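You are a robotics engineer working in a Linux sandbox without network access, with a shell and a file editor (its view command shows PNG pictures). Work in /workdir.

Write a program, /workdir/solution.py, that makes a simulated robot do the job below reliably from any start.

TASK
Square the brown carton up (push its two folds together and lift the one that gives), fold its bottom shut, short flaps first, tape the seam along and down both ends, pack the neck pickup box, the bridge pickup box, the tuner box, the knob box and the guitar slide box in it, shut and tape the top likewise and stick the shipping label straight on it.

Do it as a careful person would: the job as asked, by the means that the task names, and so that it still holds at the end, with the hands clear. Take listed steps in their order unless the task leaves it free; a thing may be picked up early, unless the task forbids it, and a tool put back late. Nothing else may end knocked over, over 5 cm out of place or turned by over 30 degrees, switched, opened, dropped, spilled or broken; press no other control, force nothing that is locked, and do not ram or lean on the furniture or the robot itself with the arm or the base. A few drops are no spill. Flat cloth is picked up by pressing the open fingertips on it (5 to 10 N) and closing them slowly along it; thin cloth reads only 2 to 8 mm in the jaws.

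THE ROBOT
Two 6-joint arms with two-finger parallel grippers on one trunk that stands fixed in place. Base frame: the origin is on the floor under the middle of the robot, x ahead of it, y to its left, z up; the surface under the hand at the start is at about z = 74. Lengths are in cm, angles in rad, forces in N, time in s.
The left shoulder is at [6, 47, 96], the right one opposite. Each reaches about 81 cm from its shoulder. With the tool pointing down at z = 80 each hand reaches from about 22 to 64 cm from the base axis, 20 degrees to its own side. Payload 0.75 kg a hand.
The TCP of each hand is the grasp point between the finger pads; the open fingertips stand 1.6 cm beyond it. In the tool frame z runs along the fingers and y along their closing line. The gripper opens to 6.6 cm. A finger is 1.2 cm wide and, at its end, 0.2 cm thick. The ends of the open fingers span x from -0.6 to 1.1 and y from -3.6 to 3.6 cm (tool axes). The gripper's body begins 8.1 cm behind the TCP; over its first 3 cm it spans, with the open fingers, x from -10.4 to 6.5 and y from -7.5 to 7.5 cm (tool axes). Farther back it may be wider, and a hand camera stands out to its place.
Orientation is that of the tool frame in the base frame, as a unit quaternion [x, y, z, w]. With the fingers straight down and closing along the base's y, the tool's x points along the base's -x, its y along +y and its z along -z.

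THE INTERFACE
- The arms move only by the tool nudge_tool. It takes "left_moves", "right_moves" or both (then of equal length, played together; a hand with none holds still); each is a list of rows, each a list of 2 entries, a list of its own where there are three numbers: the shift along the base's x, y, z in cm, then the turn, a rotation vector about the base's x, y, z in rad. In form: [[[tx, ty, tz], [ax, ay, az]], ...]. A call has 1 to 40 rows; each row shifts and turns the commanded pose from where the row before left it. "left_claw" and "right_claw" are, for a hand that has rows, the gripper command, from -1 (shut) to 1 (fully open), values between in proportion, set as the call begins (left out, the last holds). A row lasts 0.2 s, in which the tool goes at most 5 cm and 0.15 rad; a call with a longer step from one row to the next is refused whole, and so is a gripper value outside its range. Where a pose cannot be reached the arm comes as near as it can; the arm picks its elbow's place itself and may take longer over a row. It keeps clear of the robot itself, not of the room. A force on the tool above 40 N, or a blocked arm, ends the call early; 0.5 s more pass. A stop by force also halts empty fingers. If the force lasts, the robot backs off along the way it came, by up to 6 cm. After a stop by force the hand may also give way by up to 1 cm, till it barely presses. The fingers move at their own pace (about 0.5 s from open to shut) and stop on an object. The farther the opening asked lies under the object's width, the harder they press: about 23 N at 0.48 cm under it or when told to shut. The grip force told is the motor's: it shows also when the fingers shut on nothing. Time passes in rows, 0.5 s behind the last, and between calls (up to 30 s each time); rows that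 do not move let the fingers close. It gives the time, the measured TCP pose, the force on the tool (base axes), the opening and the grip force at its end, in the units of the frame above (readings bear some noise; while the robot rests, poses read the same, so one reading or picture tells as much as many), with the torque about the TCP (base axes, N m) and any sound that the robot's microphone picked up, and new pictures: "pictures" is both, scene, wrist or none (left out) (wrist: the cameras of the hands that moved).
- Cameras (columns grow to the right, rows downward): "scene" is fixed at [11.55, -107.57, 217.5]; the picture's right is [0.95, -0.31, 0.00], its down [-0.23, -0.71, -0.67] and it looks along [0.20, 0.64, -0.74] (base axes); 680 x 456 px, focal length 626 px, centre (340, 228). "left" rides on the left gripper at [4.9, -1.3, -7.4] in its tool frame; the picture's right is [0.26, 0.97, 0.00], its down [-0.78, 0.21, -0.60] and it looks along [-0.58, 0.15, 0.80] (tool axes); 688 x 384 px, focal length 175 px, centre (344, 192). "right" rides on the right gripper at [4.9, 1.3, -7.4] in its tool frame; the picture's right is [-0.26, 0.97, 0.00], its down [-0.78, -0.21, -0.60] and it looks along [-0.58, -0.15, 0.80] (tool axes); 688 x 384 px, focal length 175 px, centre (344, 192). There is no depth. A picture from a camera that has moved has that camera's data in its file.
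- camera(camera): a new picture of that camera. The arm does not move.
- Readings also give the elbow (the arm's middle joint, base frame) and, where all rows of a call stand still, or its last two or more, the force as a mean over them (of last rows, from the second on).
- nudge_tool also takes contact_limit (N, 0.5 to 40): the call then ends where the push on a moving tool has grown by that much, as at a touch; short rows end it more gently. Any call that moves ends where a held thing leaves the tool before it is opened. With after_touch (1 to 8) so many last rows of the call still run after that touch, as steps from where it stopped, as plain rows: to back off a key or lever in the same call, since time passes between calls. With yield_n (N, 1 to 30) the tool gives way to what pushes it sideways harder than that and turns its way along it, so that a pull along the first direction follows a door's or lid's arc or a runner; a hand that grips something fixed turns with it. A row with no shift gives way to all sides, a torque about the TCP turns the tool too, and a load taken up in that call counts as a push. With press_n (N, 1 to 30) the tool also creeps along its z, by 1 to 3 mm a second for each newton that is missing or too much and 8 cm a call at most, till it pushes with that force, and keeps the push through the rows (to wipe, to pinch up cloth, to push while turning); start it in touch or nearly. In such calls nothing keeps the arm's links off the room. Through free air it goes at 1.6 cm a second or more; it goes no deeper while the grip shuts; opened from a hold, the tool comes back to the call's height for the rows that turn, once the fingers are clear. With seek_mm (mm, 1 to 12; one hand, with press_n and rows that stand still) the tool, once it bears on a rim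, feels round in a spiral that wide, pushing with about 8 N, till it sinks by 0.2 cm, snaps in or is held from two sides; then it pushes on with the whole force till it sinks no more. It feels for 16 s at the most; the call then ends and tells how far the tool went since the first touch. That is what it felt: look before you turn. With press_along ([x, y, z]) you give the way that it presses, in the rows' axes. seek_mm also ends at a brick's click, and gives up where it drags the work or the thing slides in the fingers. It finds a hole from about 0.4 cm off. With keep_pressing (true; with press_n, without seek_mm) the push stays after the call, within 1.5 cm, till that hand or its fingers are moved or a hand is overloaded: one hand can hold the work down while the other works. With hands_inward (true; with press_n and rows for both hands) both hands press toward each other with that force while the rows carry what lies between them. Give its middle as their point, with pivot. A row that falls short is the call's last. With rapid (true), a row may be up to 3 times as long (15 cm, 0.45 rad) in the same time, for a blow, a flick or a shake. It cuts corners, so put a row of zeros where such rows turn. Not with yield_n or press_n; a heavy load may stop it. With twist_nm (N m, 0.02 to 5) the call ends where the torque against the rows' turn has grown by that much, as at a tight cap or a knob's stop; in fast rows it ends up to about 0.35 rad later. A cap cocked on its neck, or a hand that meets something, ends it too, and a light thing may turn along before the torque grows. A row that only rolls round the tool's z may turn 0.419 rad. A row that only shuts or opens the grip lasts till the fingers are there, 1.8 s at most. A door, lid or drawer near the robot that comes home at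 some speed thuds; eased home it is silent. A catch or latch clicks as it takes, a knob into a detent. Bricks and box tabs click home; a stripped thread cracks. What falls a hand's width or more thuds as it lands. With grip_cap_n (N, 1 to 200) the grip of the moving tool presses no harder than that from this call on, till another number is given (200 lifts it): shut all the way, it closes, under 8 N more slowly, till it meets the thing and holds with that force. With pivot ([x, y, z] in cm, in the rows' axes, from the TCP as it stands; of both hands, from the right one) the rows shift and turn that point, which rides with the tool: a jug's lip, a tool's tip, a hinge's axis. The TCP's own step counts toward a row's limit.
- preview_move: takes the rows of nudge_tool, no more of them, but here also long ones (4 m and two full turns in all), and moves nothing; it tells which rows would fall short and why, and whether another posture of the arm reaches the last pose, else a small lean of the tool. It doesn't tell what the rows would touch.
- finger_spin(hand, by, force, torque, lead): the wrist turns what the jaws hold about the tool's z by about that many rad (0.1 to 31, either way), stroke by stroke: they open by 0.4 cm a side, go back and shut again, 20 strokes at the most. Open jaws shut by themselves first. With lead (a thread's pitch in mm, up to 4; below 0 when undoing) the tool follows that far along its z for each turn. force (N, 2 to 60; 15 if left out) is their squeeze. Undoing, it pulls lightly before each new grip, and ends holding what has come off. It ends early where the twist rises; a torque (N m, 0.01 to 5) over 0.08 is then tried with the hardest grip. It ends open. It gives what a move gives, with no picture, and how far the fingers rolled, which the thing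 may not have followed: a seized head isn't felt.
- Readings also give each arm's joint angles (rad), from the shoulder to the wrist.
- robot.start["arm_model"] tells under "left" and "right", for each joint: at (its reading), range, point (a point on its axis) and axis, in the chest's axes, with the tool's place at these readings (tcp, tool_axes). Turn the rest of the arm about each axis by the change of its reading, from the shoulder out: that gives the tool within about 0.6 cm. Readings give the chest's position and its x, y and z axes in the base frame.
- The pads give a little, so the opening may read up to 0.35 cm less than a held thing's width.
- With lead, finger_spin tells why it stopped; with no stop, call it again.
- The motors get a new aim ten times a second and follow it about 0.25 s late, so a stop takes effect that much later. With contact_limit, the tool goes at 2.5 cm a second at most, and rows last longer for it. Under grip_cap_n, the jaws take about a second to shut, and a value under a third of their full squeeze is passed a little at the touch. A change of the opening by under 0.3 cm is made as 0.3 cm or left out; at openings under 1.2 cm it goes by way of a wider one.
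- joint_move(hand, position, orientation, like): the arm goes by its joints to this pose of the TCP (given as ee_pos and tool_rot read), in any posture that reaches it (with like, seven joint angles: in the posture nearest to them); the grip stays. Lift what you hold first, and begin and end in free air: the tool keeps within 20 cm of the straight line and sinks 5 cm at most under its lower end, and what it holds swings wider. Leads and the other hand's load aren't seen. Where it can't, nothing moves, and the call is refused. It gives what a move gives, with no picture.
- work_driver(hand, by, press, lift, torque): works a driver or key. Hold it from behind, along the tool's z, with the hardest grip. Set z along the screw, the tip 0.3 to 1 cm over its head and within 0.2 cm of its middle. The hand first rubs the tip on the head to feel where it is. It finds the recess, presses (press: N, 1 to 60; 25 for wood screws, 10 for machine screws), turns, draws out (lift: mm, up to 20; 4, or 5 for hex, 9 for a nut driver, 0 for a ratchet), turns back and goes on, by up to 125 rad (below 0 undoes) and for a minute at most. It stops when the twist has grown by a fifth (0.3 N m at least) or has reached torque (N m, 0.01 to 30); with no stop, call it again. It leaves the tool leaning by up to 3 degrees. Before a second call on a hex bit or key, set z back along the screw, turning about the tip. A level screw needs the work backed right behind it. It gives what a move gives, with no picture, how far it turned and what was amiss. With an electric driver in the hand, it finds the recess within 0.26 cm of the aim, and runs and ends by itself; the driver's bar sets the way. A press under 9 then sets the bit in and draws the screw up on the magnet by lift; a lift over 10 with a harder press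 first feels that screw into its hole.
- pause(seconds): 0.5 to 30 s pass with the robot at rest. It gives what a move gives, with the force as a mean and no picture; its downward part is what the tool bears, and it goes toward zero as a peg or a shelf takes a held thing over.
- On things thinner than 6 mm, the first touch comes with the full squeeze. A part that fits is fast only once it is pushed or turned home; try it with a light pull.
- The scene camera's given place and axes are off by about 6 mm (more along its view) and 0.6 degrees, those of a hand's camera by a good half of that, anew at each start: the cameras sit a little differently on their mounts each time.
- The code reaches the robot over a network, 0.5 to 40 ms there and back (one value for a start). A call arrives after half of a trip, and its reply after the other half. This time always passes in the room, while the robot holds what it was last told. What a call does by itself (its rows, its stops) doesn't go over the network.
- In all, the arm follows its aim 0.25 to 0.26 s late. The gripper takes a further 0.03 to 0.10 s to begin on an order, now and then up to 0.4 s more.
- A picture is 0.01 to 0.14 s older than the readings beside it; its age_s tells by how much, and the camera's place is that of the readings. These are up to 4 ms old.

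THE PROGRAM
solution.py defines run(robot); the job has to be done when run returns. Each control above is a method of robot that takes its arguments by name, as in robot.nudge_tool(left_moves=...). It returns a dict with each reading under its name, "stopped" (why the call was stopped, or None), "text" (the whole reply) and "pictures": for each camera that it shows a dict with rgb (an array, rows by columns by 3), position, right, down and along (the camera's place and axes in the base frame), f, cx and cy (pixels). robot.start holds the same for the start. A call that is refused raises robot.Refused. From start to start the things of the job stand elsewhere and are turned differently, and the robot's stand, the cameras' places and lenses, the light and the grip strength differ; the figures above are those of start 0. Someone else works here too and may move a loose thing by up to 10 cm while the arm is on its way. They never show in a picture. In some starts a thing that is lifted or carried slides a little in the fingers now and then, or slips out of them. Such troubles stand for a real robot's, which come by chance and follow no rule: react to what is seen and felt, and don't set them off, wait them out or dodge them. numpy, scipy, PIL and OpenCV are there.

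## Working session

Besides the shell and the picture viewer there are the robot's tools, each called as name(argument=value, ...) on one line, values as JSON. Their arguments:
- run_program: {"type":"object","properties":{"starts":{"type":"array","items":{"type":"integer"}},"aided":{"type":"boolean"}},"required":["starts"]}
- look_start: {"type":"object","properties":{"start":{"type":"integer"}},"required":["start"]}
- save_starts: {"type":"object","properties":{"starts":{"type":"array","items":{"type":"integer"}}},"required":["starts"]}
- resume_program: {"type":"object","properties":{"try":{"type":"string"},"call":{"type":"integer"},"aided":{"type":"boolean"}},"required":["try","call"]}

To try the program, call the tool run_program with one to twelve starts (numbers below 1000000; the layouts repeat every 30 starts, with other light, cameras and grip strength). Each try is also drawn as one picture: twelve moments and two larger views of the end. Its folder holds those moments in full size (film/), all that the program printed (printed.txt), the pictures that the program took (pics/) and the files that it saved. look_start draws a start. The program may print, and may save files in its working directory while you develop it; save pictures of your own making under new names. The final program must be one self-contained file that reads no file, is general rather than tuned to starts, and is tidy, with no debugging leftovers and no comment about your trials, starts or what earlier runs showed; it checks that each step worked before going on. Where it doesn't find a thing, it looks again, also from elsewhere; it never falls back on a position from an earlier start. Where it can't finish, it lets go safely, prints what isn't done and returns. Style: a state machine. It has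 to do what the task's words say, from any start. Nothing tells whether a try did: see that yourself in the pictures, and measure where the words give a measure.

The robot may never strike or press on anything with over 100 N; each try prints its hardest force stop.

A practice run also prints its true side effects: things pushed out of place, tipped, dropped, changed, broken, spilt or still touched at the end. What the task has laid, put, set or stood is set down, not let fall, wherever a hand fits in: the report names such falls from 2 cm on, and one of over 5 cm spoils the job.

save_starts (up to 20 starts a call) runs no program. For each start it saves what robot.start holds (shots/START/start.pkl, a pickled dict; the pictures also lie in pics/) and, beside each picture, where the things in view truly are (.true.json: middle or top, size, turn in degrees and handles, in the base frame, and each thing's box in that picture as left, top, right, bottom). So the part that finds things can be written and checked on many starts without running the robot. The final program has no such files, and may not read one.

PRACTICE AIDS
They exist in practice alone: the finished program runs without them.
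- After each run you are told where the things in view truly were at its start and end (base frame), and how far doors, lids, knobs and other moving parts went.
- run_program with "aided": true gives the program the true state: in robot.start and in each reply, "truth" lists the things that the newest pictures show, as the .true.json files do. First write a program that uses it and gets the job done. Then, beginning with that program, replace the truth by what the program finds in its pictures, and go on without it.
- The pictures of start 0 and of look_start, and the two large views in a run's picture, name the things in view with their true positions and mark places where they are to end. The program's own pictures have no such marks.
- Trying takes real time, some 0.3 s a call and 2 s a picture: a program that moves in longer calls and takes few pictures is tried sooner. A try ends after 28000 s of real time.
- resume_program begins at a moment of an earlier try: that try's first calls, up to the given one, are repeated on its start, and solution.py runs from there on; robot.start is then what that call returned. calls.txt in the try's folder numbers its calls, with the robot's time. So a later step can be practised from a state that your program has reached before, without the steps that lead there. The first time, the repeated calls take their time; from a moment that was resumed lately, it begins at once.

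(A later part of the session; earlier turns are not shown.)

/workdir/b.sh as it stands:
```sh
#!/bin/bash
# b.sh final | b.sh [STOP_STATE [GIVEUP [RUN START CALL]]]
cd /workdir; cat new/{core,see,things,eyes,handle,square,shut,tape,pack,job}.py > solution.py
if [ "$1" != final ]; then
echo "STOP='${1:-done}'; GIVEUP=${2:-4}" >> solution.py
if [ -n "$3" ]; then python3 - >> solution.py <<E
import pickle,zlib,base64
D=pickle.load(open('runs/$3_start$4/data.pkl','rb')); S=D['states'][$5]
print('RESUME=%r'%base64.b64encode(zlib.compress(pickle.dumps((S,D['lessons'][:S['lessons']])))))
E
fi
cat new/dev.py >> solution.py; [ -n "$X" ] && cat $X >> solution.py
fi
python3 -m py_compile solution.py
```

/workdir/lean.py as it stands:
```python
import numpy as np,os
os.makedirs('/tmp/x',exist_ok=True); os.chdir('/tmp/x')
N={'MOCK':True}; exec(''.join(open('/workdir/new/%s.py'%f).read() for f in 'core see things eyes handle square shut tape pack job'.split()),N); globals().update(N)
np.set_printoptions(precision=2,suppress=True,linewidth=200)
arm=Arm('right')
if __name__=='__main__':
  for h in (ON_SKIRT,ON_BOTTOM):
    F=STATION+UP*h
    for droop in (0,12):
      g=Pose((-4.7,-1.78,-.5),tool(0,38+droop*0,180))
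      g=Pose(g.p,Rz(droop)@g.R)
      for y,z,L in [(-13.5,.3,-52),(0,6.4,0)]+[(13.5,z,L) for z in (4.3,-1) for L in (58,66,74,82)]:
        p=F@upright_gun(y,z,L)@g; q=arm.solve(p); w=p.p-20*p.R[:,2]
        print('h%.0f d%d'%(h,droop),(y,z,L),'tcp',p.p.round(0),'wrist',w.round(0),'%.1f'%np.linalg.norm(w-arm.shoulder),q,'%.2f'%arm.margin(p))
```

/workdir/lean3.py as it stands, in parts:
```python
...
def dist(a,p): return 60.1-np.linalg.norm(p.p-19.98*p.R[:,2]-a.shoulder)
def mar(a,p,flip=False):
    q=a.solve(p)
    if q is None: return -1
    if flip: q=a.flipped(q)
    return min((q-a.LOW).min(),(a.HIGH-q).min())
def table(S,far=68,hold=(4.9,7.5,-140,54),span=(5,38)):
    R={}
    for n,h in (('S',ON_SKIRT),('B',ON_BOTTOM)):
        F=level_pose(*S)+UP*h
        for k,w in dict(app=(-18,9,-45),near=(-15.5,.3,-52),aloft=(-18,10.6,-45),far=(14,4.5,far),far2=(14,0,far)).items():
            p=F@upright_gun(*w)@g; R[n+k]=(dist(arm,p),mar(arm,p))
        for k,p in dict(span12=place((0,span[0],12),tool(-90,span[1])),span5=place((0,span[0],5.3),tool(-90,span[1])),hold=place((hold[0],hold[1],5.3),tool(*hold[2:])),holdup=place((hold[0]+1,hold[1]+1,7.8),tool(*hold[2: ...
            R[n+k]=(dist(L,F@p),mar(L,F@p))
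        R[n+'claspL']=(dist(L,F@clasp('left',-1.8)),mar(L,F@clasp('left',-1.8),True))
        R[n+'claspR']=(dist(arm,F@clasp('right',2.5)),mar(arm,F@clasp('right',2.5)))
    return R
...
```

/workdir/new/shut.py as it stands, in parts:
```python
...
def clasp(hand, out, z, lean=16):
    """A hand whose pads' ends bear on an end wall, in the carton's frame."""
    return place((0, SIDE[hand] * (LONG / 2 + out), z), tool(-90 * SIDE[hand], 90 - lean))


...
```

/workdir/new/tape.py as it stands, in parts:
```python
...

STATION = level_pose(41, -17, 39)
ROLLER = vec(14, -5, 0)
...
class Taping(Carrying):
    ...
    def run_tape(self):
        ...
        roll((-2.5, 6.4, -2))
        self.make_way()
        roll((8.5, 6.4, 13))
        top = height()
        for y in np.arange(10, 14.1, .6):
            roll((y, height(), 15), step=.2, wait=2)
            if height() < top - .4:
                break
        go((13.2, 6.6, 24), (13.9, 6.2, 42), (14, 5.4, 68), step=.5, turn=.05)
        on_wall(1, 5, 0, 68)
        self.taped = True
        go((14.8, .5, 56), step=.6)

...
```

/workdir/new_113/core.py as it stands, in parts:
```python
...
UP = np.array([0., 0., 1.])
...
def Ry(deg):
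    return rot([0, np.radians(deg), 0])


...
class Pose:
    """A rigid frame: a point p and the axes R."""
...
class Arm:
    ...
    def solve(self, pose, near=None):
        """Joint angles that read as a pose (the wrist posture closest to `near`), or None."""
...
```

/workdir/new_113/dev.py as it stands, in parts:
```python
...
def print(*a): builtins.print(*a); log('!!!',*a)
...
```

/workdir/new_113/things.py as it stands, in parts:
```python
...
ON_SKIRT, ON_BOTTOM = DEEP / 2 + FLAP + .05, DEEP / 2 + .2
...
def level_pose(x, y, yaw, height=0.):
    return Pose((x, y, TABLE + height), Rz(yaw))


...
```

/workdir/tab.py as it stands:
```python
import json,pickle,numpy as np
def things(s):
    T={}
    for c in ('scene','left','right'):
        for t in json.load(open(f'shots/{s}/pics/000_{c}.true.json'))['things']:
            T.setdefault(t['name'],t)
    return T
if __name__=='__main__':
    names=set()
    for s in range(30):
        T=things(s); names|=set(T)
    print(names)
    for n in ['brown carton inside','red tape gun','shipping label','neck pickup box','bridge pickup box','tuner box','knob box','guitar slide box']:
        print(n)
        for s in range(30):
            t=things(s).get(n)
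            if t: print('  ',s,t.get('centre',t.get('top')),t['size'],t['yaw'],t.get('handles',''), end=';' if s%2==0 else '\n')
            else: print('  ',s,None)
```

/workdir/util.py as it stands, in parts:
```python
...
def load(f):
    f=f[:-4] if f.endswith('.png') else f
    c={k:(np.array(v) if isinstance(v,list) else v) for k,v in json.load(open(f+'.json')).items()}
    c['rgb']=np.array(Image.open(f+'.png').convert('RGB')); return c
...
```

```bash
cd /workdir && grep -n "text" mock.py | cut -c1-200; cat > lean4.py <<'EOF'
from lean3 import *
for yaw in (36,39,43):
  for h in (ON_SKIRT,ON_BOTTOM):
    F=level_pose(41,-17,yaw)+UP*h
    print(yaw,h,*['%s:%s'%(a,arm.solve(F@clasp('right',*a))[[1,4]]) for a in ((4,15,16),(4,15,30),(4,15,45),(2.5,9,16),(2.5,2,16),(-1.8,2,16))])
EOF
python3 lean4.py
```

```text
80:        s.n+=1;s.o['time_s']+=.5+.2*n; s.o['text']='rip';s.o['stopped']=None
85:    def camera(s,camera): return dict(pictures={camera:st['pictures'][camera]},truth=TR,text='')
86:    def preview_move(s,**k): return dict(text='')
36 13.100000000000001 (4, 15, 16):[0.84 2.12] (4, 15, 30):[0.76 2.06] (4, 15, 45):[0.66 1.97] (2.5, 9, 16):[0.86 2.02] (2.5, 2, 16):[0.97 1.95] (-1.8, 2, 16):[0.89 1.85]
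36 5.25 (4, 15, 16):[0.92 2.03] (4, 15, 30):[0.81 1.92] (4, 15, 45):[0.69 1.79] (2.5, 9, 16):[0.99 1.94] (2.5, 2, 16):[1.14 1.89] (-1.8, 2, 16):[1.06 1.79]
39 13.100000000000001 (4, 15, 16):[0.93 2.18] (4, 15, 30):[0.85 2.13] (4, 15, 45):[0.74 2.05] (2.5, 9, 16):[0.93 2.08] (2.5, 2, 16):[1.03 2.01] (-1.8, 2, 16):[0.94 1.91]
39 5.25 (4, 15, 16):[1.  2.1] (4, 15, 30):[0.88 1.99] (4, 15, 45):[0.75 1.85] (2.5, 9, 16):[1.05 2.  ] (2.5, 2, 16):[1.2  1.95] (-1.8, 2, 16):[1.1  1.84]
43 13.100000000000001 (4, 15, 16):[1.09 2.26] (4, 15, 30):[1.   2.24] (4, 15, 45):[0.9  2.18] (2.5, 9, 16):[1.04 2.16] (2.5, 2, 16):[1.14 2.1 ] (-1.8, 2, 16):[1.01 1.98]
43 5.25 (4, 15, 16):[1.14 2.19] (4, 15, 30):[0.99 2.09] (4, 15, 45):[0.84 1.94] (2.5, 9, 16):[1.15 2.09] (2.5, 2, 16):[1.32 2.05] (-1.8, 2, 16):[1.17 1.92]
```

```bash
cd /workdir && sed -i "s/s.o\['text'\]='rip'/s.o['text']='heard: rip'/" mock.py && sed -i "s/clasp('left',-1.8)/clasp('left',-1.8,3.3)/g; s/clasp('right',2.5)/clasp('right',2.5,3.3)/g" lean3.py && cat > lean4.py <<'EOF'
from lean3 import *
for S in [(42,-16.7,36),(41,-17,39),(41,-17.3,38),(40.5,-17.5,37),(40.5,-18,36),(40,-18,36),(40.5,-17.5,38)]:
    R=table(S); F=level_pose(*S)+UP*ON_SKIRT
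    for k,p in dict(fr=Pose(R=Ry(180))@clasp('right',2.5,1.3,-16),frup=(Pose(R=Ry(180))@clasp('right',2.5,1.3,-16))+UP*7,out=clasp('right',4,15)).items(): R[k]=(dist(arm,F@p),mar(arm,F@p))
    print(S,' '.join('%s %.1f/%.2f'%(k,*v) for k,v in R.items() if v[0]<3.5 or v[1]<.2))
EOF
python3 lean4.py; python3 - <<'EOF'
import json,glob,pickle,numpy as np
d=json.load(open(glob.glob('/workdir/shots/0/pics/*scene.true.json')[0])); print([ (x['name']) for x in (d if isinstance(d,list) else d['things'])][:40])
EOF
```

```text
(42, -16.7, 36) Sapp 2.2/0.53 Saloft 1.6/0.52 Sfar 0.1/0.18 Sfar2 0.8/0.17 Sspan12 1.3/0.44 Sspan5 3.2/0.44 Bfar 1.1/0.13 Bfar2 1.2/0.06 Bspan12 3.5/0.43 BclaspR 3.3/0.07 fr 3.5/0.13 out 1.6/0.07
(41, -17, 39) Sapp 1.2/0.46 Saloft 0.6/0.44 Sfar 2.2/0.34 Sfar2 3.0/0.30 Sspan12 1.3/0.44 Sspan5 3.2/0.44 SclaspR 3.3/0.18 Baloft 3.2/0.47 Bfar 3.3/0.26 Bfar2 3.4/0.18 Bspan12 3.5/0.43 BclaspR 2.9/0.05 fr 3.1/0.11 frup 3.2/0.16 out 1.1/0.02
(41, -17.3, 38) Sapp 1.7/0.50 Saloft 1.1/0.49 Sfar 1.9/0.32 Sfar2 2.6/0.29 Sspan12 1.1/0.42 Sspan5 3.0/0.43 SclaspR 3.8/0.20 Bfar 2.9/0.24 Bfar2 3.0/0.17 Bspan12 3.3/0.42 BclaspR 3.4/0.07 fr 3.6/0.13 frup 3.7/0.17 out 1.6/0.04
(40.5, -17.5, 37) Sapp 2.7/0.56 Saloft 2.1/0.54 Sfar 1.5/0.30 Sfar2 2.2/0.26 Sspan12 1.2/0.43 Sspan5 3.1/0.43 Bfar 2.5/0.22 Bfar2 2.6/0.15 Bspan12 3.4/0.42 BclaspR 4.3/0.11 fr 4.6/0.17 out 2.6/0.06
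(40.5, -18, 36) Sapp 3.2/0.58 Saloft 2.6/0.55 Sfar 1.4/0.29 Sfar2 2.1/0.25 Sspan12 0.8/0.40 Sspan5 2.7/0.41 Bfar 2.4/0.21 Bfar2 2.5/0.14 Bspan12 3.0/0.40 BclaspR 4.8/0.13 fr 5.1/0.19 out 3.1/0.08
(40, -18, 36) Saloft 3.0/0.56 Sfar 1.4/0.29 Sfar2 2.1/0.25 Sspan12 1.0/0.42 Sspan5 2.9/0.42 Bfar 2.4/0.21 Bfar2 2.5/0.14 Bspan12 3.2/0.41 BclaspR 5.3/0.15 out 3.6/0.08
(40.5, -17.5, 38) Sapp 2.1/0.53 Saloft 1.5/0.52 Sfar 2.1/0.33 Sfar2 2.8/0.29 Sspan12 1.1/0.43 Sspan5 3.1/0.43 Bfar 3.1/0.25 Bfar2 3.2/0.18 Bspan12 3.3/0.42 BclaspR 3.9/0.10 fr 4.1/0.15 frup 4.2/0.18 out 2.1/0.04
['neck pickup box', 'brown carton inside', 'bridge pickup box', 'tuner box', 'knob box', 'guitar slide box', 'shipping label', 'brown carton back bottom flap', 'brown carton back wall', 'brown carton front bottom flap', 'brown carton left bottom flap', 'brown carton back top flap', 'brown carton left wall', 'red tape gun', 'brown carton front top flap', 'brown carton left top flap']
```

```bash
cd /workdir && sed -i 's/STATION = level_pose(41, -17, 39)/STATION = level_pose(40.5, -17.5, 38)/' new/tape.py && ./b.sh done 3 && for s in 18 2; do python3 mock.py $s 2>&1 | cut -c1-170 | tail -22; echo; done; cp solution.py runs/sol114.py
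```

```text
mock: near table left ['close_on:1045', 'hover:1289'] [42.8 25.1 78.1]
mock: near table left ['pin_flat:1314', 'close_on:1045'] [34.4 -1.3 76.1]
mock: near flat carton right ['pin_flat:1314', 'close_on:1045'] [52.6 -4.3 77.2] -0.1
mock: near table right ['pin_flat:1314', 'close_on:1045'] [52.6 -4.3 77.2]
square_up: the fingertips did not get between the layers
mock: near carton left ['fold_flaps:1948', 'fold_shorts:1431'] [ 44.7  11.8 102.8] 1.1
mock: near carton right ['fold_flaps:1948', 'fold_shorts:1431'] [ 44.7 -11.8 102.8] 1.1
mock: limit right ['shift:1567', 'open_out:1555'] [ 50.5 -30.7 104.2] [ 0.   0.8  0.8  1.2  2.2 -1.9]
mock: limit right ['tape_seam:1699', 'rest:1030'] [ 50.5 -30.7 104.2] [ 0.   0.8  0.8  1.2  2.2 -1.9]
mock: near tape gun right ['close_on:1045', 'hover:1128'] [ 47.6 -61.2  80.7] 1.3
mock: near tape gun right ['flip:1584', 'close_in:1544'] [ 47.8 -59.6  82.5] 1.5
mock: near carton right ['open_top:1977', 'splay_shorts:1496'] [ 37.1 -14.1  93.3] 1.4
mock: near tape gun right ['close_on:1045', 'hover:1128'] [ 47.6 -61.2  80.7] 1.3
mock: platform right ['run_tape:1673', 'on_wall:1648'] [23.1  5.7 90.4] 1.4431586902651503
mock: near tape gun right ['shift:1561', 'close_in:1544'] [ 47.6 -56.9  80.9] 1.2
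mock: near carton right ['put_label:2008', 'stick_label:1807'] [39.6  0.6 87.6] 1.2
END done {'square_up': 1, 'pack_boxes': 0}
mock ok 420 calls 961 s

mock: limit right ['survey:1883'] [ 28.8   1.3 103.7] [ 1.1  0.8  0.3 -0.   2.   1.1]
mock: near table left ['pin_flat:1314', 'close_on:1045'] [34.3 -1.3 75.7]
mock: near flat carton right ['pin_flat:1314', 'close_on:1045'] [52.6 -4.3 76.9] -0.5
mock: near table right ['pin_flat:1314', 'close_on:1045'] [52.6 -4.3 76.9]
square_up: the fingertips did not get between the layers
mock: near carton left ['fold_flaps:1948', 'fold_shorts:1431'] [ 44.7  11.8 102.8] 1.1
mock: near carton right ['fold_flaps:1948', 'fold_shorts:1431'] [ 44.7 -11.8 102.8] 1.1
mock: limit right ['shift:1567', 'open_out:1555'] [ 50.5 -30.7 104.2] [ 0.   0.8  0.8  1.2  2.2 -1.9]
mock: limit right ['tape_seam:1699', 'rest:1030'] [ 50.5 -30.7 104.2] [ 0.   0.8  0.8  1.2  2.2 -1.9]
mock: near tape gun right ['close_on:1045', 'hover:1128'] [ 47.6 -61.2  80.7] 1.3
mock: near tape gun right ['flip:1584', 'close_in:1544'] [ 47.8 -59.6  82.5] 1.5
mock: near carton right ['open_top:1977', 'splay_shorts:1496'] [ 37.1 -14.1  93.3] 1.4
mock: near tape gun right ['close_on:1045', 'hover:1128'] [ 47.6 -61.2  80.7] 1.3
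mock: platform right ['run_tape:1673', 'on_wall:1648'] [23.1  5.7 90.4] 1.4431586902644824
mock: near tape gun right ['shift:1561', 'close_in:1544'] [ 47.6 -56.9  80.9] 1.2
mock: near carton right ['put_label:2008', 'stick_label:1807'] [39.6 -2.  87.6] 1.2
END done {'square_up': 1, 'pack_boxes': 0}
mock ok 407 calls 941 s
```

```bash
cd /workdir && sed -i 's/on_wall(1, 5, 0, 68)/on_wall(1, 5, .7, 67)/; s/go((14.8, .5, 56), step=.6)/go((14.8, 1.2, 56), step=.6)/; s/(14, 5.4, 68)/(14, 5.4, 67)/' new/tape.py && ./b.sh done 3 && python3 mock.py 18 2>&1 | cut -c1-170 | tail -7; cp solution.py runs/sol114.py
```

```text
mock: near carton right ['open_top:1977', 'splay_shorts:1496'] [ 37.1 -14.1  93.3] 1.4
mock: near tape gun right ['close_on:1045', 'hover:1128'] [ 47.6 -61.2  80.7] 1.3
mock: platform right ['run_tape:1673', 'on_wall:1648'] [23.3  5.5 90.3] 1.3802161460729678
mock: near tape gun right ['shift:1561', 'close_in:1544'] [ 47.6 -56.9  80.9] 1.2
mock: near carton right ['put_label:2008', 'stick_label:1807'] [39.6  0.6 87.6] 1.2
END done {'square_up': 1, 'pack_boxes': 0}
mock ok 420 calls 959 s
```

run_program(starts=[48,62,50,37,75,52,60,63,64,65,66,67], aided=true)

```text
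start 48: the program ran to its end; ended at 1062 s after 658 calls; force stops 0; side effects: none; picture: runs/114_start48/film.png
truly, at the start (base frame, cm): brown carton middle [48.8, 14.4, 74.2], turned -82.0 degrees; neck pickup box middle [31.6, 34.0, 75.8], turned 65.0 degrees; brown carton inside top [44.3, 13.8, 82.3], turned -82.0 degrees; bridge pickup box middle [41.6, 34.0, 75.8], turned 115.0 degrees; tuner box middle [49.7, 49.3, 75.7], turned 25.0 degrees; knob box middle [31.2, 49.7, 75.3], turned -127.0 degrees; guitar slide box middle [34.6, -42.4, 75.5], turned 142.0 degrees; shipping label middle [56.4, 36.4, 81.5], turned -93.0 degrees; label feeder middle [59.0, 36.3, 77.7], turned -93.0 degrees; brown carton left bottom flap middle [39.7, 16.2, 74.8], turned to 0.0 degrees (shut 90.0, open 0.0); brown carton left wall middle [48.4, 17.4, 74.8], turned to 2.0 degrees (shut 90.0, open 0.0); red tape gun middle [49.6, -19.4, 76.9], turned 4.0 degrees
truly, at the end (base frame, cm): shipping label middle [38.7, 4.2, 84.5], turned -157.0 degrees; brown carton left top flap middle [39.1, 12.1, 83.9], turned to 89.8 degrees (shut 90.0, open 0.0); brown carton left wall middle [37.5, 15.8, 79.2], turned to 89.8 degrees (shut 90.0, open 0.0); label feeder middle [59.0, 36.3, 77.7], turned -93.0 degrees; brown carton front top flap middle [45.7, 7.2, 84.3], turned to 90.1 degrees (shut 90.0, open 0.0); brown carton back top flap middle [38.2, 3.9, 84.3], turned to 90.0 degrees (shut 90.0, open 0.0); brown carton back wall middle [34.4, 2.3, 79.2], turned to 90.2 degrees (shut 90.0, open 0.0); brown carton right top flap middle [44.8, -1.0, 83.9], turned to 89.8 degrees (shut 90.0, open 0.0)
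truly, parts that move: brown carton left bottom flap turns from 90 (shut) to 0 (open) degrees: 0 at the start, -23 to 105.6 on the way, 89.7 at the end; brown carton left wall turns from 90 (shut) to 0 (open) degrees: 2 at the start, 2 to 90.4 on the way, 89.8 at the end; brown carton back bottom flap turns from 90 (shut) to 0 (open) degrees: 0 at the start, 0 to 90.3 on the way, 90 at the end; brown carton front bottom flap turns from 90 (shut) to 0 (open) degrees: 0 at the start, -0.1 to 90.3 on the way, 90 at the end; brown carton back wall turns from 90 (shut) to 0 (open) degrees: 178 at the start, 45 to 178 on the way, 90.2 at the end; brown carton left top flap turns from 90 (shut) to 0 (open) degrees: 0 at the start, -72.6 to 103.2 on the way, 89.8 at the end; brown carton front top flap turns from 90 (shut) to 0 (open) degrees: 0 at the start, -95.7 to 90.3 on the way, 90.1 at the end; brown carton back top flap turns from 90 (shut) to 0 (open) degrees: 0 at the start, -93 to 90.3 on the way, 90 at the end
pack_boxes: the left hand did not get the neck pickup box
END done {'pack_boxes': 0}

start 62: the program ran to its end; ended at 1043 s after 632 calls; force stops 0; side effects: none; picture: runs/114_start62/film.png
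truly, at the start (base frame, cm): brown carton middle [44.4, 13.1, 74.2], turned -84.0 degrees; neck pickup box middle [37.1, 33.0, 75.8], turned -85.0 degrees; brown carton inside top [39.9, 12.6, 82.3], turned -84.0 degrees; bridge pickup box middle [49.2, 33.8, 75.8], turned -98.0 degrees; tuner box middle [45.9, 44.4, 75.7], turned 156.0 degrees; knob box middle [54.4, 53.0, 75.3], turned 88.0 degrees; guitar slide box middle [44.0, -39.5, 75.5], turned -18.0 degrees; shipping label middle [59.9, 38.0, 81.5], turned -86.0 degrees; brown carton back bottom flap middle [37.0, -3.7, 75.1], turned to 0.0 degrees (shut 90.0, open 0.0); brown carton front bottom flap middle [35.3, 12.2, 74.2], turned to 0.0 degrees (shut 90.0, open 0.0); brown carton left bottom flap middle [35.4, 15.2, 74.8], turned to 0.0 degrees (shut 90.0, open 0.0); brown carton back wall middle [46.0, -2.8, 75.1], turned to 178.0 degrees (shut 90.0, open 0.0); brown carton left wall middle [44.1, 16.1, 74.8], turned to 2.0 degrees (shut 90.0, open 0.0); label feeder middle [62.5, 38.1, 77.7], turned -86.0 degrees; brown carton back top flap middle [55.1, -1.8, 75.1], turned to 0.0 degrees (shut 90.0, open 0.0); brown carton front top flap middle [53.5, 14.1, 74.2], turned to 0.0 degrees (shut 90.0, open 0.0)
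truly, at the end (base frame, cm): shipping label middle [38.2, -1.2, 84.5], turned -159.0 degrees; brown carton left wall middle [37.8, 9.8, 79.2], turned to 89.8 degrees (shut 90.0, open 0.0); brown carton left top flap middle [39.4, 6.1, 83.9], turned to 89.8 degrees (shut 90.0, open 0.0); label feeder middle [62.5, 38.1, 77.7], turned -86.0 degrees; brown carton front top flap middle [45.9, 1.1, 84.3], turned to 90.1 degrees (shut 90.0, open 0.0); brown carton back top flap middle [38.3, -2.1, 84.3], turned to 90.0 degrees (shut 90.0, open 0.0)
truly, parts that move: brown carton back bottom flap turns from 90 (shut) to 0 (open) degrees: 0 at the start, 0 to 90.3 on the way, 90 at the end; brown carton front bottom flap turns from 90 (shut) to 0 (open) degrees: 0 at the start, -0.1 to 90.3 on the way, 90 at the end; brown carton left bottom flap turns from 90 (shut) to 0 (open) degrees: 0 at the start, -23.6 to 106.1 on the way, 89.7 at the end; brown carton back wall turns from 90 (shut) to 0 (open) degrees: 178 at the start, 45 to 178 on the way, 90.2 at the end; brown carton left wall turns from 90 (shut) to 0 (open) degrees: 2 at the start, 2 to 90.9 on the way, 89.8 at the end; brown carton back top flap turns from 90 (shut) to 0 (open) degrees: 0 at the start, -94.8 to 90.3 on the way, 90 at the end; brown carton front top flap turns from 90 (shut) to 0 (open) degrees: 0 at the start, -103 to 90.3 on the way, 90.1 at the end; brown carton left top flap turns from 90 (shut) to 0 (open) degrees: 0 at the start, -74.6 to 102.9 on the way, 89.8 at the end
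END done {'pack_boxes': 0}

start 50: the program ran to its end; ended at 535 s after 336 calls; force stops 1, the hardest at 40 N; side effects: none; picture: runs/114_start50/film.png
truly, at the start (base frame, cm): neck pickup box middle [61.3, 25.1, 75.8], turned 71.0 degrees; brown carton inside top [39.3, 19.0, 82.3], turned -90.0 degrees; bridge pickup box middle [41.0, 36.4, 75.8], turned -109.0 degrees; tuner box middle [43.0, 59.7, 75.7], turned 71.0 degrees; knob box middle [35.0, 47.9, 75.3], turned 54.0 degrees; guitar slide box middle [44.0, -37.3, 75.5], turned -134.0 degrees; shipping label middle [54.3, 43.0, 81.5], turned -90.0 degrees; brown carton back bottom flap middle [34.7, 3.0, 75.1], turned to 0.0 degrees (shut 90.0, open 0.0); brown carton right bottom flap middle [35.1, 0.0, 74.5], turned to -0.0 degrees (shut 90.0, open 0.0); brown carton back wall middle [43.8, 3.0, 75.1], turned to 178.0 degrees (shut 90.0, open 0.0); brown carton right wall middle [43.8, 0.0, 74.5], turned to 2.0 degrees (shut 90.0, open 0.0); brown carton front bottom flap middle [34.7, 19.0, 74.2], turned to 0.0 degrees (shut 90.0, open 0.0); brown carton left bottom flap middle [35.0, 22.0, 74.8], turned to 0.0 degrees (shut 90.0, open 0.0); brown carton back top flap middle [52.9, 3.0, 75.1], turned to 0.0 degrees (shut 90.0, open 0.0); brown carton right top flap middle [52.5, 0.0, 74.5], turned to -0.0 degrees (shut 90.0, open 0.0); brown carton left wall middle [43.8, 22.0, 74.8], turned to 2.0 degrees (shut 90.0, open 0.0)
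truly, at the end (base frame, cm): brown carton middle [62.3, 14.4, 83.1], turned -62.0 degrees; brown carton inside top [56.3, 11.2, 76.8], turned -62.0 degrees; bridge pickup box middle [41.0, 36.4, 75.8], turned -109.0 degrees; tuner box middle [43.0, 59.7, 75.7], turned 71.0 degrees; knob box middle [35.0, 47.9, 75.3], turned 54.0 degrees; guitar slide box middle [44.0, -37.3, 75.5], turned -134.0 degrees; shipping label middle [54.3, 43.0, 81.5], turned -90.0 degrees; brown carton left top flap middle [48.1, 19.3, 89.5], turned to 1.3 degrees (shut 90.0, open 0.0); brown carton left wall middle [50.0, 20.5, 81.1], turned to 89.9 degrees (shut 90.0, open 0.0); brown carton front top flap middle [60.2, 13.3, 91.9], turned to 1.3 degrees (shut 90.0, open 0.0); brown carton left bottom flap middle [53.0, 17.4, 76.5], turned to 89.7 degrees (shut 90.0, open 0.0); brown carton back top flap middle [46.3, 5.8, 87.9], turned to -0.6 degrees (shut 90.0, open 0.0); brown carton back wall middle [48.4, 6.9, 79.0], turned to 90.1 degrees (shut 90.0, open 0.0); brown carton front bottom flap middle [59.9, 13.1, 77.2], turned to 90.0 degrees (shut 90.0, open 0.0); label feeder middle [56.9, 43.0, 77.7], turned -90.0 degrees; brown carton right top flap middle [58.5, 0.2, 89.5], turned to 6.5 degrees (shut 90.0, open 0.0)
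truly, parts that move: brown carton back bottom flap turns from 90 (shut) to 0 (open) degrees: 0 at the start, 0 to 90.3 on the way, 89.9 at the end; brown carton right bottom flap turns from 90 (shut) to 0 (open) degrees: -0 at the start, -22 to 101.3 on the way, 89.8 at the end; brown carton back wall turns from 90 (shut) to 0 (open) degrees: 178 at the start, 45 to 178 on the way, 90.1 at the end; brown carton right wall turns from 90 (shut) to 0 (open) degrees: 2 at the start, 2 to 135 on the way, 89.9 at the end; brown carton front bottom flap turns from 90 (shut) to 0 (open) degrees: 0 at the start, -0.1 to 90.3 on the way, 90 at the end; brown carton left bottom flap turns from 90 (shut) to 0 (open) degrees: 0 at the start, -21.5 to 111.6 on the way, 89.7 at the end; brown carton back top flap turns from 90 (shut) to 0 (open) degrees: 0 at the start, -0.7 to 2.3 on the way, -0.6 at the end; brown carton right top flap turns from 90 (shut) to 0 (open) degrees: -0 at the start, -0 to 20.5 on the way, 6.5 at the end
turn_over: the right hand cannot reach [ 40. -11.  87.]
turn_over: stopped in row 11 (left hand): the force on the tool passed its limit at 40 N (the readings are from after the stop); the commanded pose is now the measured one
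turn_over: the right hand cannot reach [62. -2. 93.]
END turn_over {'turn_over': 3}

start 37: the program ran to its end; ended at 1016 s after 609 calls; force stops 0; side effects: none; picture: runs/114_start37/film.png
truly, at the start (base frame, cm): brown carton middle [48.8, 14.0, 74.2], turned -90.0 degrees; neck pickup box middle [34.3, 33.8, 75.8], turned -113.0 degrees; brown carton inside top [44.3, 14.0, 82.3], turned -90.0 degrees; bridge pickup box middle [49.5, 39.4, 75.8], turned 130.0 degrees; tuner box middle [37.9, 51.3, 75.7], turned 65.0 degrees; knob box middle [52.6, 52.6, 75.3], turned -135.0 degrees; guitar slide box middle [56.0, -43.1, 75.5], turned 74.0 degrees; shipping label middle [59.3, 38.0, 81.5], turned -90.0 degrees; brown carton back bottom flap middle [39.7, -2.0, 75.1], turned to 0.0 degrees (shut 90.0, open 0.0); brown carton back wall middle [48.8, -2.0, 75.1], turned to 178.0 degrees (shut 90.0, open 0.0); brown carton front bottom flap middle [39.7, 14.0, 74.2], turned to 0.0 degrees (shut 90.0, open 0.0); brown carton left bottom flap middle [40.1, 17.0, 74.8], turned to 0.0 degrees (shut 90.0, open 0.0); label feeder middle [61.9, 38.0, 77.7], turned -90.0 degrees; brown carton left wall middle [48.8, 17.0, 74.8], turned to 2.0 degrees (shut 90.0, open 0.0); brown carton back top flap middle [57.9, -2.0, 75.1], turned to 0.0 degrees (shut 90.0, open 0.0); red tape gun middle [51.2, -24.3, 76.9], turned 5.0 degrees
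truly, at the end (base frame, cm): brown carton middle [49.8, 3.9, 79.2], turned -66.0 degrees; shipping label middle [39.0, -0.4, 84.5], turned -157.0 degrees; brown carton left top flap middle [39.5, 7.1, 83.9], turned to 89.8 degrees (shut 90.0, open 0.0); brown carton left wall middle [37.8, 10.8, 79.2], turned to 89.8 degrees (shut 90.0, open 0.0); label feeder middle [61.9, 38.0, 77.7], turned -90.0 degrees; brown carton front top flap middle [46.1, 2.3, 84.3], turned to 90.1 degrees (shut 90.0, open 0.0); brown carton back top flap middle [38.5, -1.1, 84.3], turned to 90.0 degrees (shut 90.0, open 0.0)
truly, parts that move: brown carton back bottom flap turns from 90 (shut) to 0 (open) degrees: 0 at the start, 0 to 90.3 on the way, 90 at the end; brown carton back wall turns from 90 (shut) to 0 (open) degrees: 178 at the start, 45 to 178 on the way, 90.2 at the end; brown carton front bottom flap turns from 90 (shut) to 0 (open) degrees: 0 at the start, -0.1 to 90.3 on the way, 90 at the end; brown carton left bottom flap turns from 90 (shut) to 0 (open) degrees: 0 at the start, -20 to 108.2 on the way, 89.7 at the end; brown carton left wall turns from 90 (shut) to 0 (open) degrees: 2 at the start, 2 to 90.4 on the way, 89.8 at the end; brown carton back top flap turns from 90 (shut) to 0 (open) degrees: 0 at the start, -94.2 to 90.3 on the way, 90 at the end; brown carton left top flap turns from 90 (shut) to 0 (open) degrees: 0 at the start, -71.9 to 105 on the way, 89.8 at the end; brown carton right bottom flap turns from 90 (shut) to 0 (open) degrees: -0 at the start, -20 to 108 on the way, 89.7 at the end
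END done {'pack_boxes': 0}

start 75: the program ran to its end; ended at 1058 s after 638 calls; force stops 0; side effects: none; picture: runs/114_start75/film.png
truly, at the start (base frame, cm): brown carton middle [43.2, 8.9, 74.2], turned -78.0 degrees; neck pickup box middle [34.9, 30.2, 75.8], turned -80.0 degrees; brown carton inside top [38.9, 8.0, 82.3], turned -78.0 degrees; bridge pickup box middle [45.3, 34.0, 75.8], turned -90.0 degrees; tuner box middle [53.3, 53.9, 75.7], turned 165.0 degrees; knob box middle [47.7, 44.8, 75.3], turned -101.0 degrees; guitar slide box middle [57.9, -41.3, 75.5], turned 153.0 degrees; shipping label middle [61.2, 36.4, 81.5], turned -70.0 degrees; label feeder middle [63.7, 37.3, 77.7], turned -70.0 degrees; brown carton back bottom flap middle [37.6, -8.6, 75.1], turned to 0.0 degrees (shut 90.0, open 0.0); brown carton front bottom flap middle [34.3, 7.0, 74.2], turned to 0.0 degrees (shut 90.0, open 0.0); brown carton left bottom flap middle [34.1, 10.0, 74.8], turned to 0.0 degrees (shut 90.0, open 0.0); brown carton right bottom flap middle [38.6, -11.5, 74.5], turned to -0.0 degrees (shut 90.0, open 0.0); brown carton left top flap middle [51.2, 13.6, 74.8], turned to 0.0 degrees (shut 90.0, open 0.0); brown carton left wall middle [42.6, 11.8, 74.8], turned to 2.0 degrees (shut 90.0, open 0.0); brown carton back wall middle [46.5, -6.8, 75.1], turned to 178.0 degrees (shut 90.0, open 0.0)
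truly, at the end (base frame, cm): shipping label middle [38.6, 0.1, 84.5], turned -157.0 degrees; brown carton left top flap middle [39.1, 7.7, 83.9], turned to 89.8 degrees (shut 90.0, open 0.0); brown carton left wall middle [37.5, 11.4, 79.2], turned to 89.6 degrees (shut 90.0, open 0.0); label feeder middle [63.7, 37.4, 77.7], turned -70.0 degrees; brown carton front top flap middle [45.6, 2.8, 84.3], turned to 90.1 degrees (shut 90.0, open 0.0); brown carton back top flap middle [38.1, -0.5, 84.3], turned to 90.0 degrees (shut 90.0, open 0.0); brown carton back wall middle [34.4, -2.1, 79.2], turned to 90.4 degrees (shut 90.0, open 0.0)
truly, parts that move: brown carton back bottom flap turns from 90 (shut) to 0 (open) degrees: 0 at the start, 0 to 90.3 on the way, 90 at the end; brown carton front bottom flap turns from 90 (shut) to 0 (open) degrees: 0 at the start, -0.1 to 90.3 on the way, 90 at the end; brown carton left bottom flap turns from 90 (shut) to 0 (open) degrees: 0 at the start, -20.5 to 108.7 on the way, 89.7 at the end; brown carton right bottom flap turns from 90 (shut) to 0 (open) degrees: -0 at the start, -20.6 to 107.4 on the way, 89.7 at the end; brown carton left top flap turns from 90 (shut) to 0 (open) degrees: 0 at the start, -72.9 to 103.2 on the way, 89.8 at the end; brown carton left wall turns from 90 (shut) to 0 (open) degrees: 2 at the start, 2 to 91.4 on the way, 89.6 at the end; brown carton back wall turns from 90 (shut) to 0 (open) degrees: 178 at the start, 45 to 178 on the way, 90.4 at the end; brown carton right wall turns from 90 (shut) to 0 (open) degrees: 2 at the start, 2 to 135 on the way, 89.6 at the end
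pack_boxes: stopped in row 4 (right hand): the held thing left the tool; the commanded pose is now the measured one
END done {'pack_boxes': 0}

start 52: the program ran to its end; ended at 549 s after 355 calls; force stops 0; side effects: ship carton back top is still touched; picture: runs/114_start52/film.png
truly, at the start (base frame, cm): neck pickup box middle [35.4, 33.2, 75.8], turned 73.0 degrees; brown carton inside top [44.9, 19.7, 82.3], turned -108.0 degrees; bridge pickup box middle [44.6, 37.5, 75.8], turned -81.0 degrees; tuner box middle [37.0, 49.8, 75.7], turned 170.0 degrees; knob box middle [50.5, 53.4, 75.3], turned -148.0 degrees; guitar slide box middle [48.9, -36.6, 75.5], turned 1.0 degrees; shipping label middle [63.0, 36.4, 81.5], turned -95.0 degrees; brown carton right bottom flap middle [34.9, 3.0, 74.5], turned to -0.0 degrees (shut 90.0, open 0.0); brown carton back bottom flap middle [35.4, 6.0, 75.1], turned to 0.0 degrees (shut 90.0, open 0.0); brown carton right wall middle [43.2, 0.3, 74.5], turned to 2.0 degrees (shut 90.0, open 0.0); brown carton back wall middle [44.1, 3.2, 75.1], turned to 178.0 degrees (shut 90.0, open 0.0); brown carton left bottom flap middle [41.7, 23.9, 74.8], turned to 0.0 degrees (shut 90.0, open 0.0); brown carton right top flap middle [51.5, -2.4, 74.5], turned to -0.0 degrees (shut 90.0, open 0.0); brown carton back top flap middle [52.8, 0.3, 75.1], turned to 0.0 degrees (shut 90.0, open 0.0); brown carton front bottom flap middle [40.4, 21.2, 74.2], turned to 0.0 degrees (shut 90.0, open 0.0); brown carton left wall middle [50.0, 21.2, 74.8], turned to 2.0 degrees (shut 90.0, open 0.0)
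truly, at the end (base frame, cm): brown carton middle [36.3, 0.0, 84.2], turned -90.0 degrees; neck pickup box middle [35.4, 33.2, 75.8], turned 73.0 degrees; bridge pickup box middle [45.2, 38.4, 75.8], turned -79.0 degrees; tuner box middle [37.0, 49.8, 75.7], turned 170.0 degrees; knob box middle [50.5, 53.4, 75.3], turned -148.0 degrees; guitar slide box middle [48.9, -36.6, 75.5], turned 1.0 degrees; shipping label middle [63.0, 36.4, 81.5], turned -95.0 degrees; brown carton front top flap middle [31.4, 0.0, 92.0], turned to 0.4 degrees (shut 90.0, open 0.0); brown carton right top flap middle [24.7, -11.2, 87.4], turned to 1.1 degrees (shut 90.0, open 0.0); brown carton left top flap middle [24.7, 11.0, 87.3], turned to 1.0 degrees (shut 90.0, open 0.0); brown carton back top flap middle [17.6, -0.1, 83.4], turned to 0.2 degrees (shut 90.0, open 0.0); brown carton right wall middle [29.3, -11.3, 79.9], turned to 89.7 degrees (shut 90.0, open 0.0); brown carton front bottom flap middle [35.5, 0.0, 77.8], turned to 89.7 degrees (shut 90.0, open 0.0); brown carton left wall middle [29.3, 11.1, 79.9], turned to 89.7 degrees (shut 90.0, open 0.0); brown carton right bottom flap middle [31.8, -7.2, 75.9], turned to 89.7 degrees (shut 90.0, open 0.0); brown carton back wall middle [22.4, -0.1, 75.6], turned to 90.3 degrees (shut 90.0, open 0.0)
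truly, parts that move: brown carton right bottom flap turns from 90 (shut) to 0 (open) degrees: -0 at the start, -21.5 to 105.3 on the way, 89.7 at the end; brown carton back bottom flap turns from 90 (shut) to 0 (open) degrees: 0 at the start, 0 to 90.3 on the way, 89.5 at the end; brown carton right wall turns from 90 (shut) to 0 (open) degrees: 2 at the start, 2 to 135 on the way, 89.7 at the end; brown carton back wall turns from 90 (shut) to 0 (open) degrees: 178 at the start, 45 to 178 on the way, 90.3 at the end; brown carton left bottom flap turns from 90 (shut) to 0 (open) degrees: 0 at the start, -23.6 to 107.5 on the way, 89.7 at the end; brown carton right top flap turns from 90 (shut) to 0 (open) degrees: -0 at the start, -0 to 2 on the way, 1.1 at the end; brown carton back top flap turns from 90 (shut) to 0 (open) degrees: 0 at the start, -1.1 to 2.1 on the way, 0.2 at the end; brown carton front bottom flap turns from 90 (shut) to 0 (open) degrees: 0 at the start, -0.1 to 90.3 on the way, 89.7 at the end
turn_over: the right hand cannot reach [ 40. -11.  88.]
turn_over: the carton is not to be seen
turn_over: the carton is not to be seen
END turn_over {'turn_over': 3}

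start 60: the program ran to its end; ended at 662 s after 416 calls; force stops 1, the hardest at 60 N; side effects: ship carton front bottom is still touched; picture: runs/114_start60/film.png
truly, at the start (base frame, cm): brown carton middle [48.6, 16.4, 74.2], turned -85.0 degrees; neck pickup box middle [37.0, 30.8, 75.8], turned -94.0 degrees; brown carton inside top [44.1, 16.1, 82.3], turned -85.0 degrees; bridge pickup box middle [45.2, 35.9, 75.8], turned 108.0 degrees; tuner box middle [42.1, 47.8, 75.7], turned 68.0 degrees; knob box middle [52.7, 52.9, 75.3], turned -149.0 degrees; guitar slide box middle [56.1, -40.3, 75.5], turned -136.0 degrees; shipping label middle [62.1, 35.0, 81.5], turned -97.0 degrees; brown carton back bottom flap middle [40.8, -0.2, 75.1], turned to 0.0 degrees (shut 90.0, open 0.0); brown carton front bottom flap middle [39.5, 15.7, 74.2], turned to 0.0 degrees (shut 90.0, open 0.0); brown carton back wall middle [49.9, 0.5, 75.1], turned to 178.0 degrees (shut 90.0, open 0.0); brown carton left bottom flap middle [39.6, 18.7, 74.8], turned to 0.0 degrees (shut 90.0, open 0.0); brown carton right wall middle [50.2, -2.5, 74.5], turned to 2.0 degrees (shut 90.0, open 0.0); brown carton left wall middle [48.3, 19.4, 74.8], turned to 2.0 degrees (shut 90.0, open 0.0); brown carton back top flap middle [59.0, 1.3, 75.1], turned to 0.0 degrees (shut 90.0, open 0.0); red tape gun middle [50.7, -21.4, 76.9], turned 6.0 degrees
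truly, at the end (base frame, cm): brown carton middle [31.7, 0.3, 86.7], turned -91.0 degrees; neck pickup box middle [36.7, 31.7, 75.8], turned -90.0 degrees; brown carton inside top [39.7, 0.2, 91.4], turned -91.0 degrees; bridge pickup box middle [49.9, 39.8, 75.8], turned 171.0 degrees; tuner box middle [42.1, 47.8, 75.7], turned 68.0 degrees; knob box middle [52.7, 52.9, 75.3], turned -149.0 degrees; guitar slide box middle [56.1, -40.3, 75.5], turned -136.0 degrees; shipping label middle [62.1, 35.0, 81.5], turned -97.0 degrees; brown carton right bottom flap middle [39.7, -7.0, 91.6], turned to 90.1 degrees (shut 90.0, open 0.0); brown carton left bottom flap middle [39.8, 7.3, 91.6], turned to 90.1 degrees (shut 90.0, open 0.0); brown carton right wall middle [39.7, -11.0, 86.9], turned to 89.8 degrees (shut 90.0, open 0.0); brown carton left wall middle [40.0, 11.3, 86.9], turned to 89.8 degrees (shut 90.0, open 0.0); brown carton front bottom flap middle [35.6, 0.2, 91.9], turned to 90.3 degrees (shut 90.0, open 0.0); brown carton back bottom flap middle [43.9, 0.1, 92.1], turned to 89.6 degrees (shut 90.0, open 0.0); brown carton back wall middle [48.0, 0.0, 87.1], turned to 90.2 degrees (shut 90.0, open 0.0); brown carton right top flap middle [39.9, -10.9, 78.2], turned to 1.2 degrees (shut 90.0, open 0.0)
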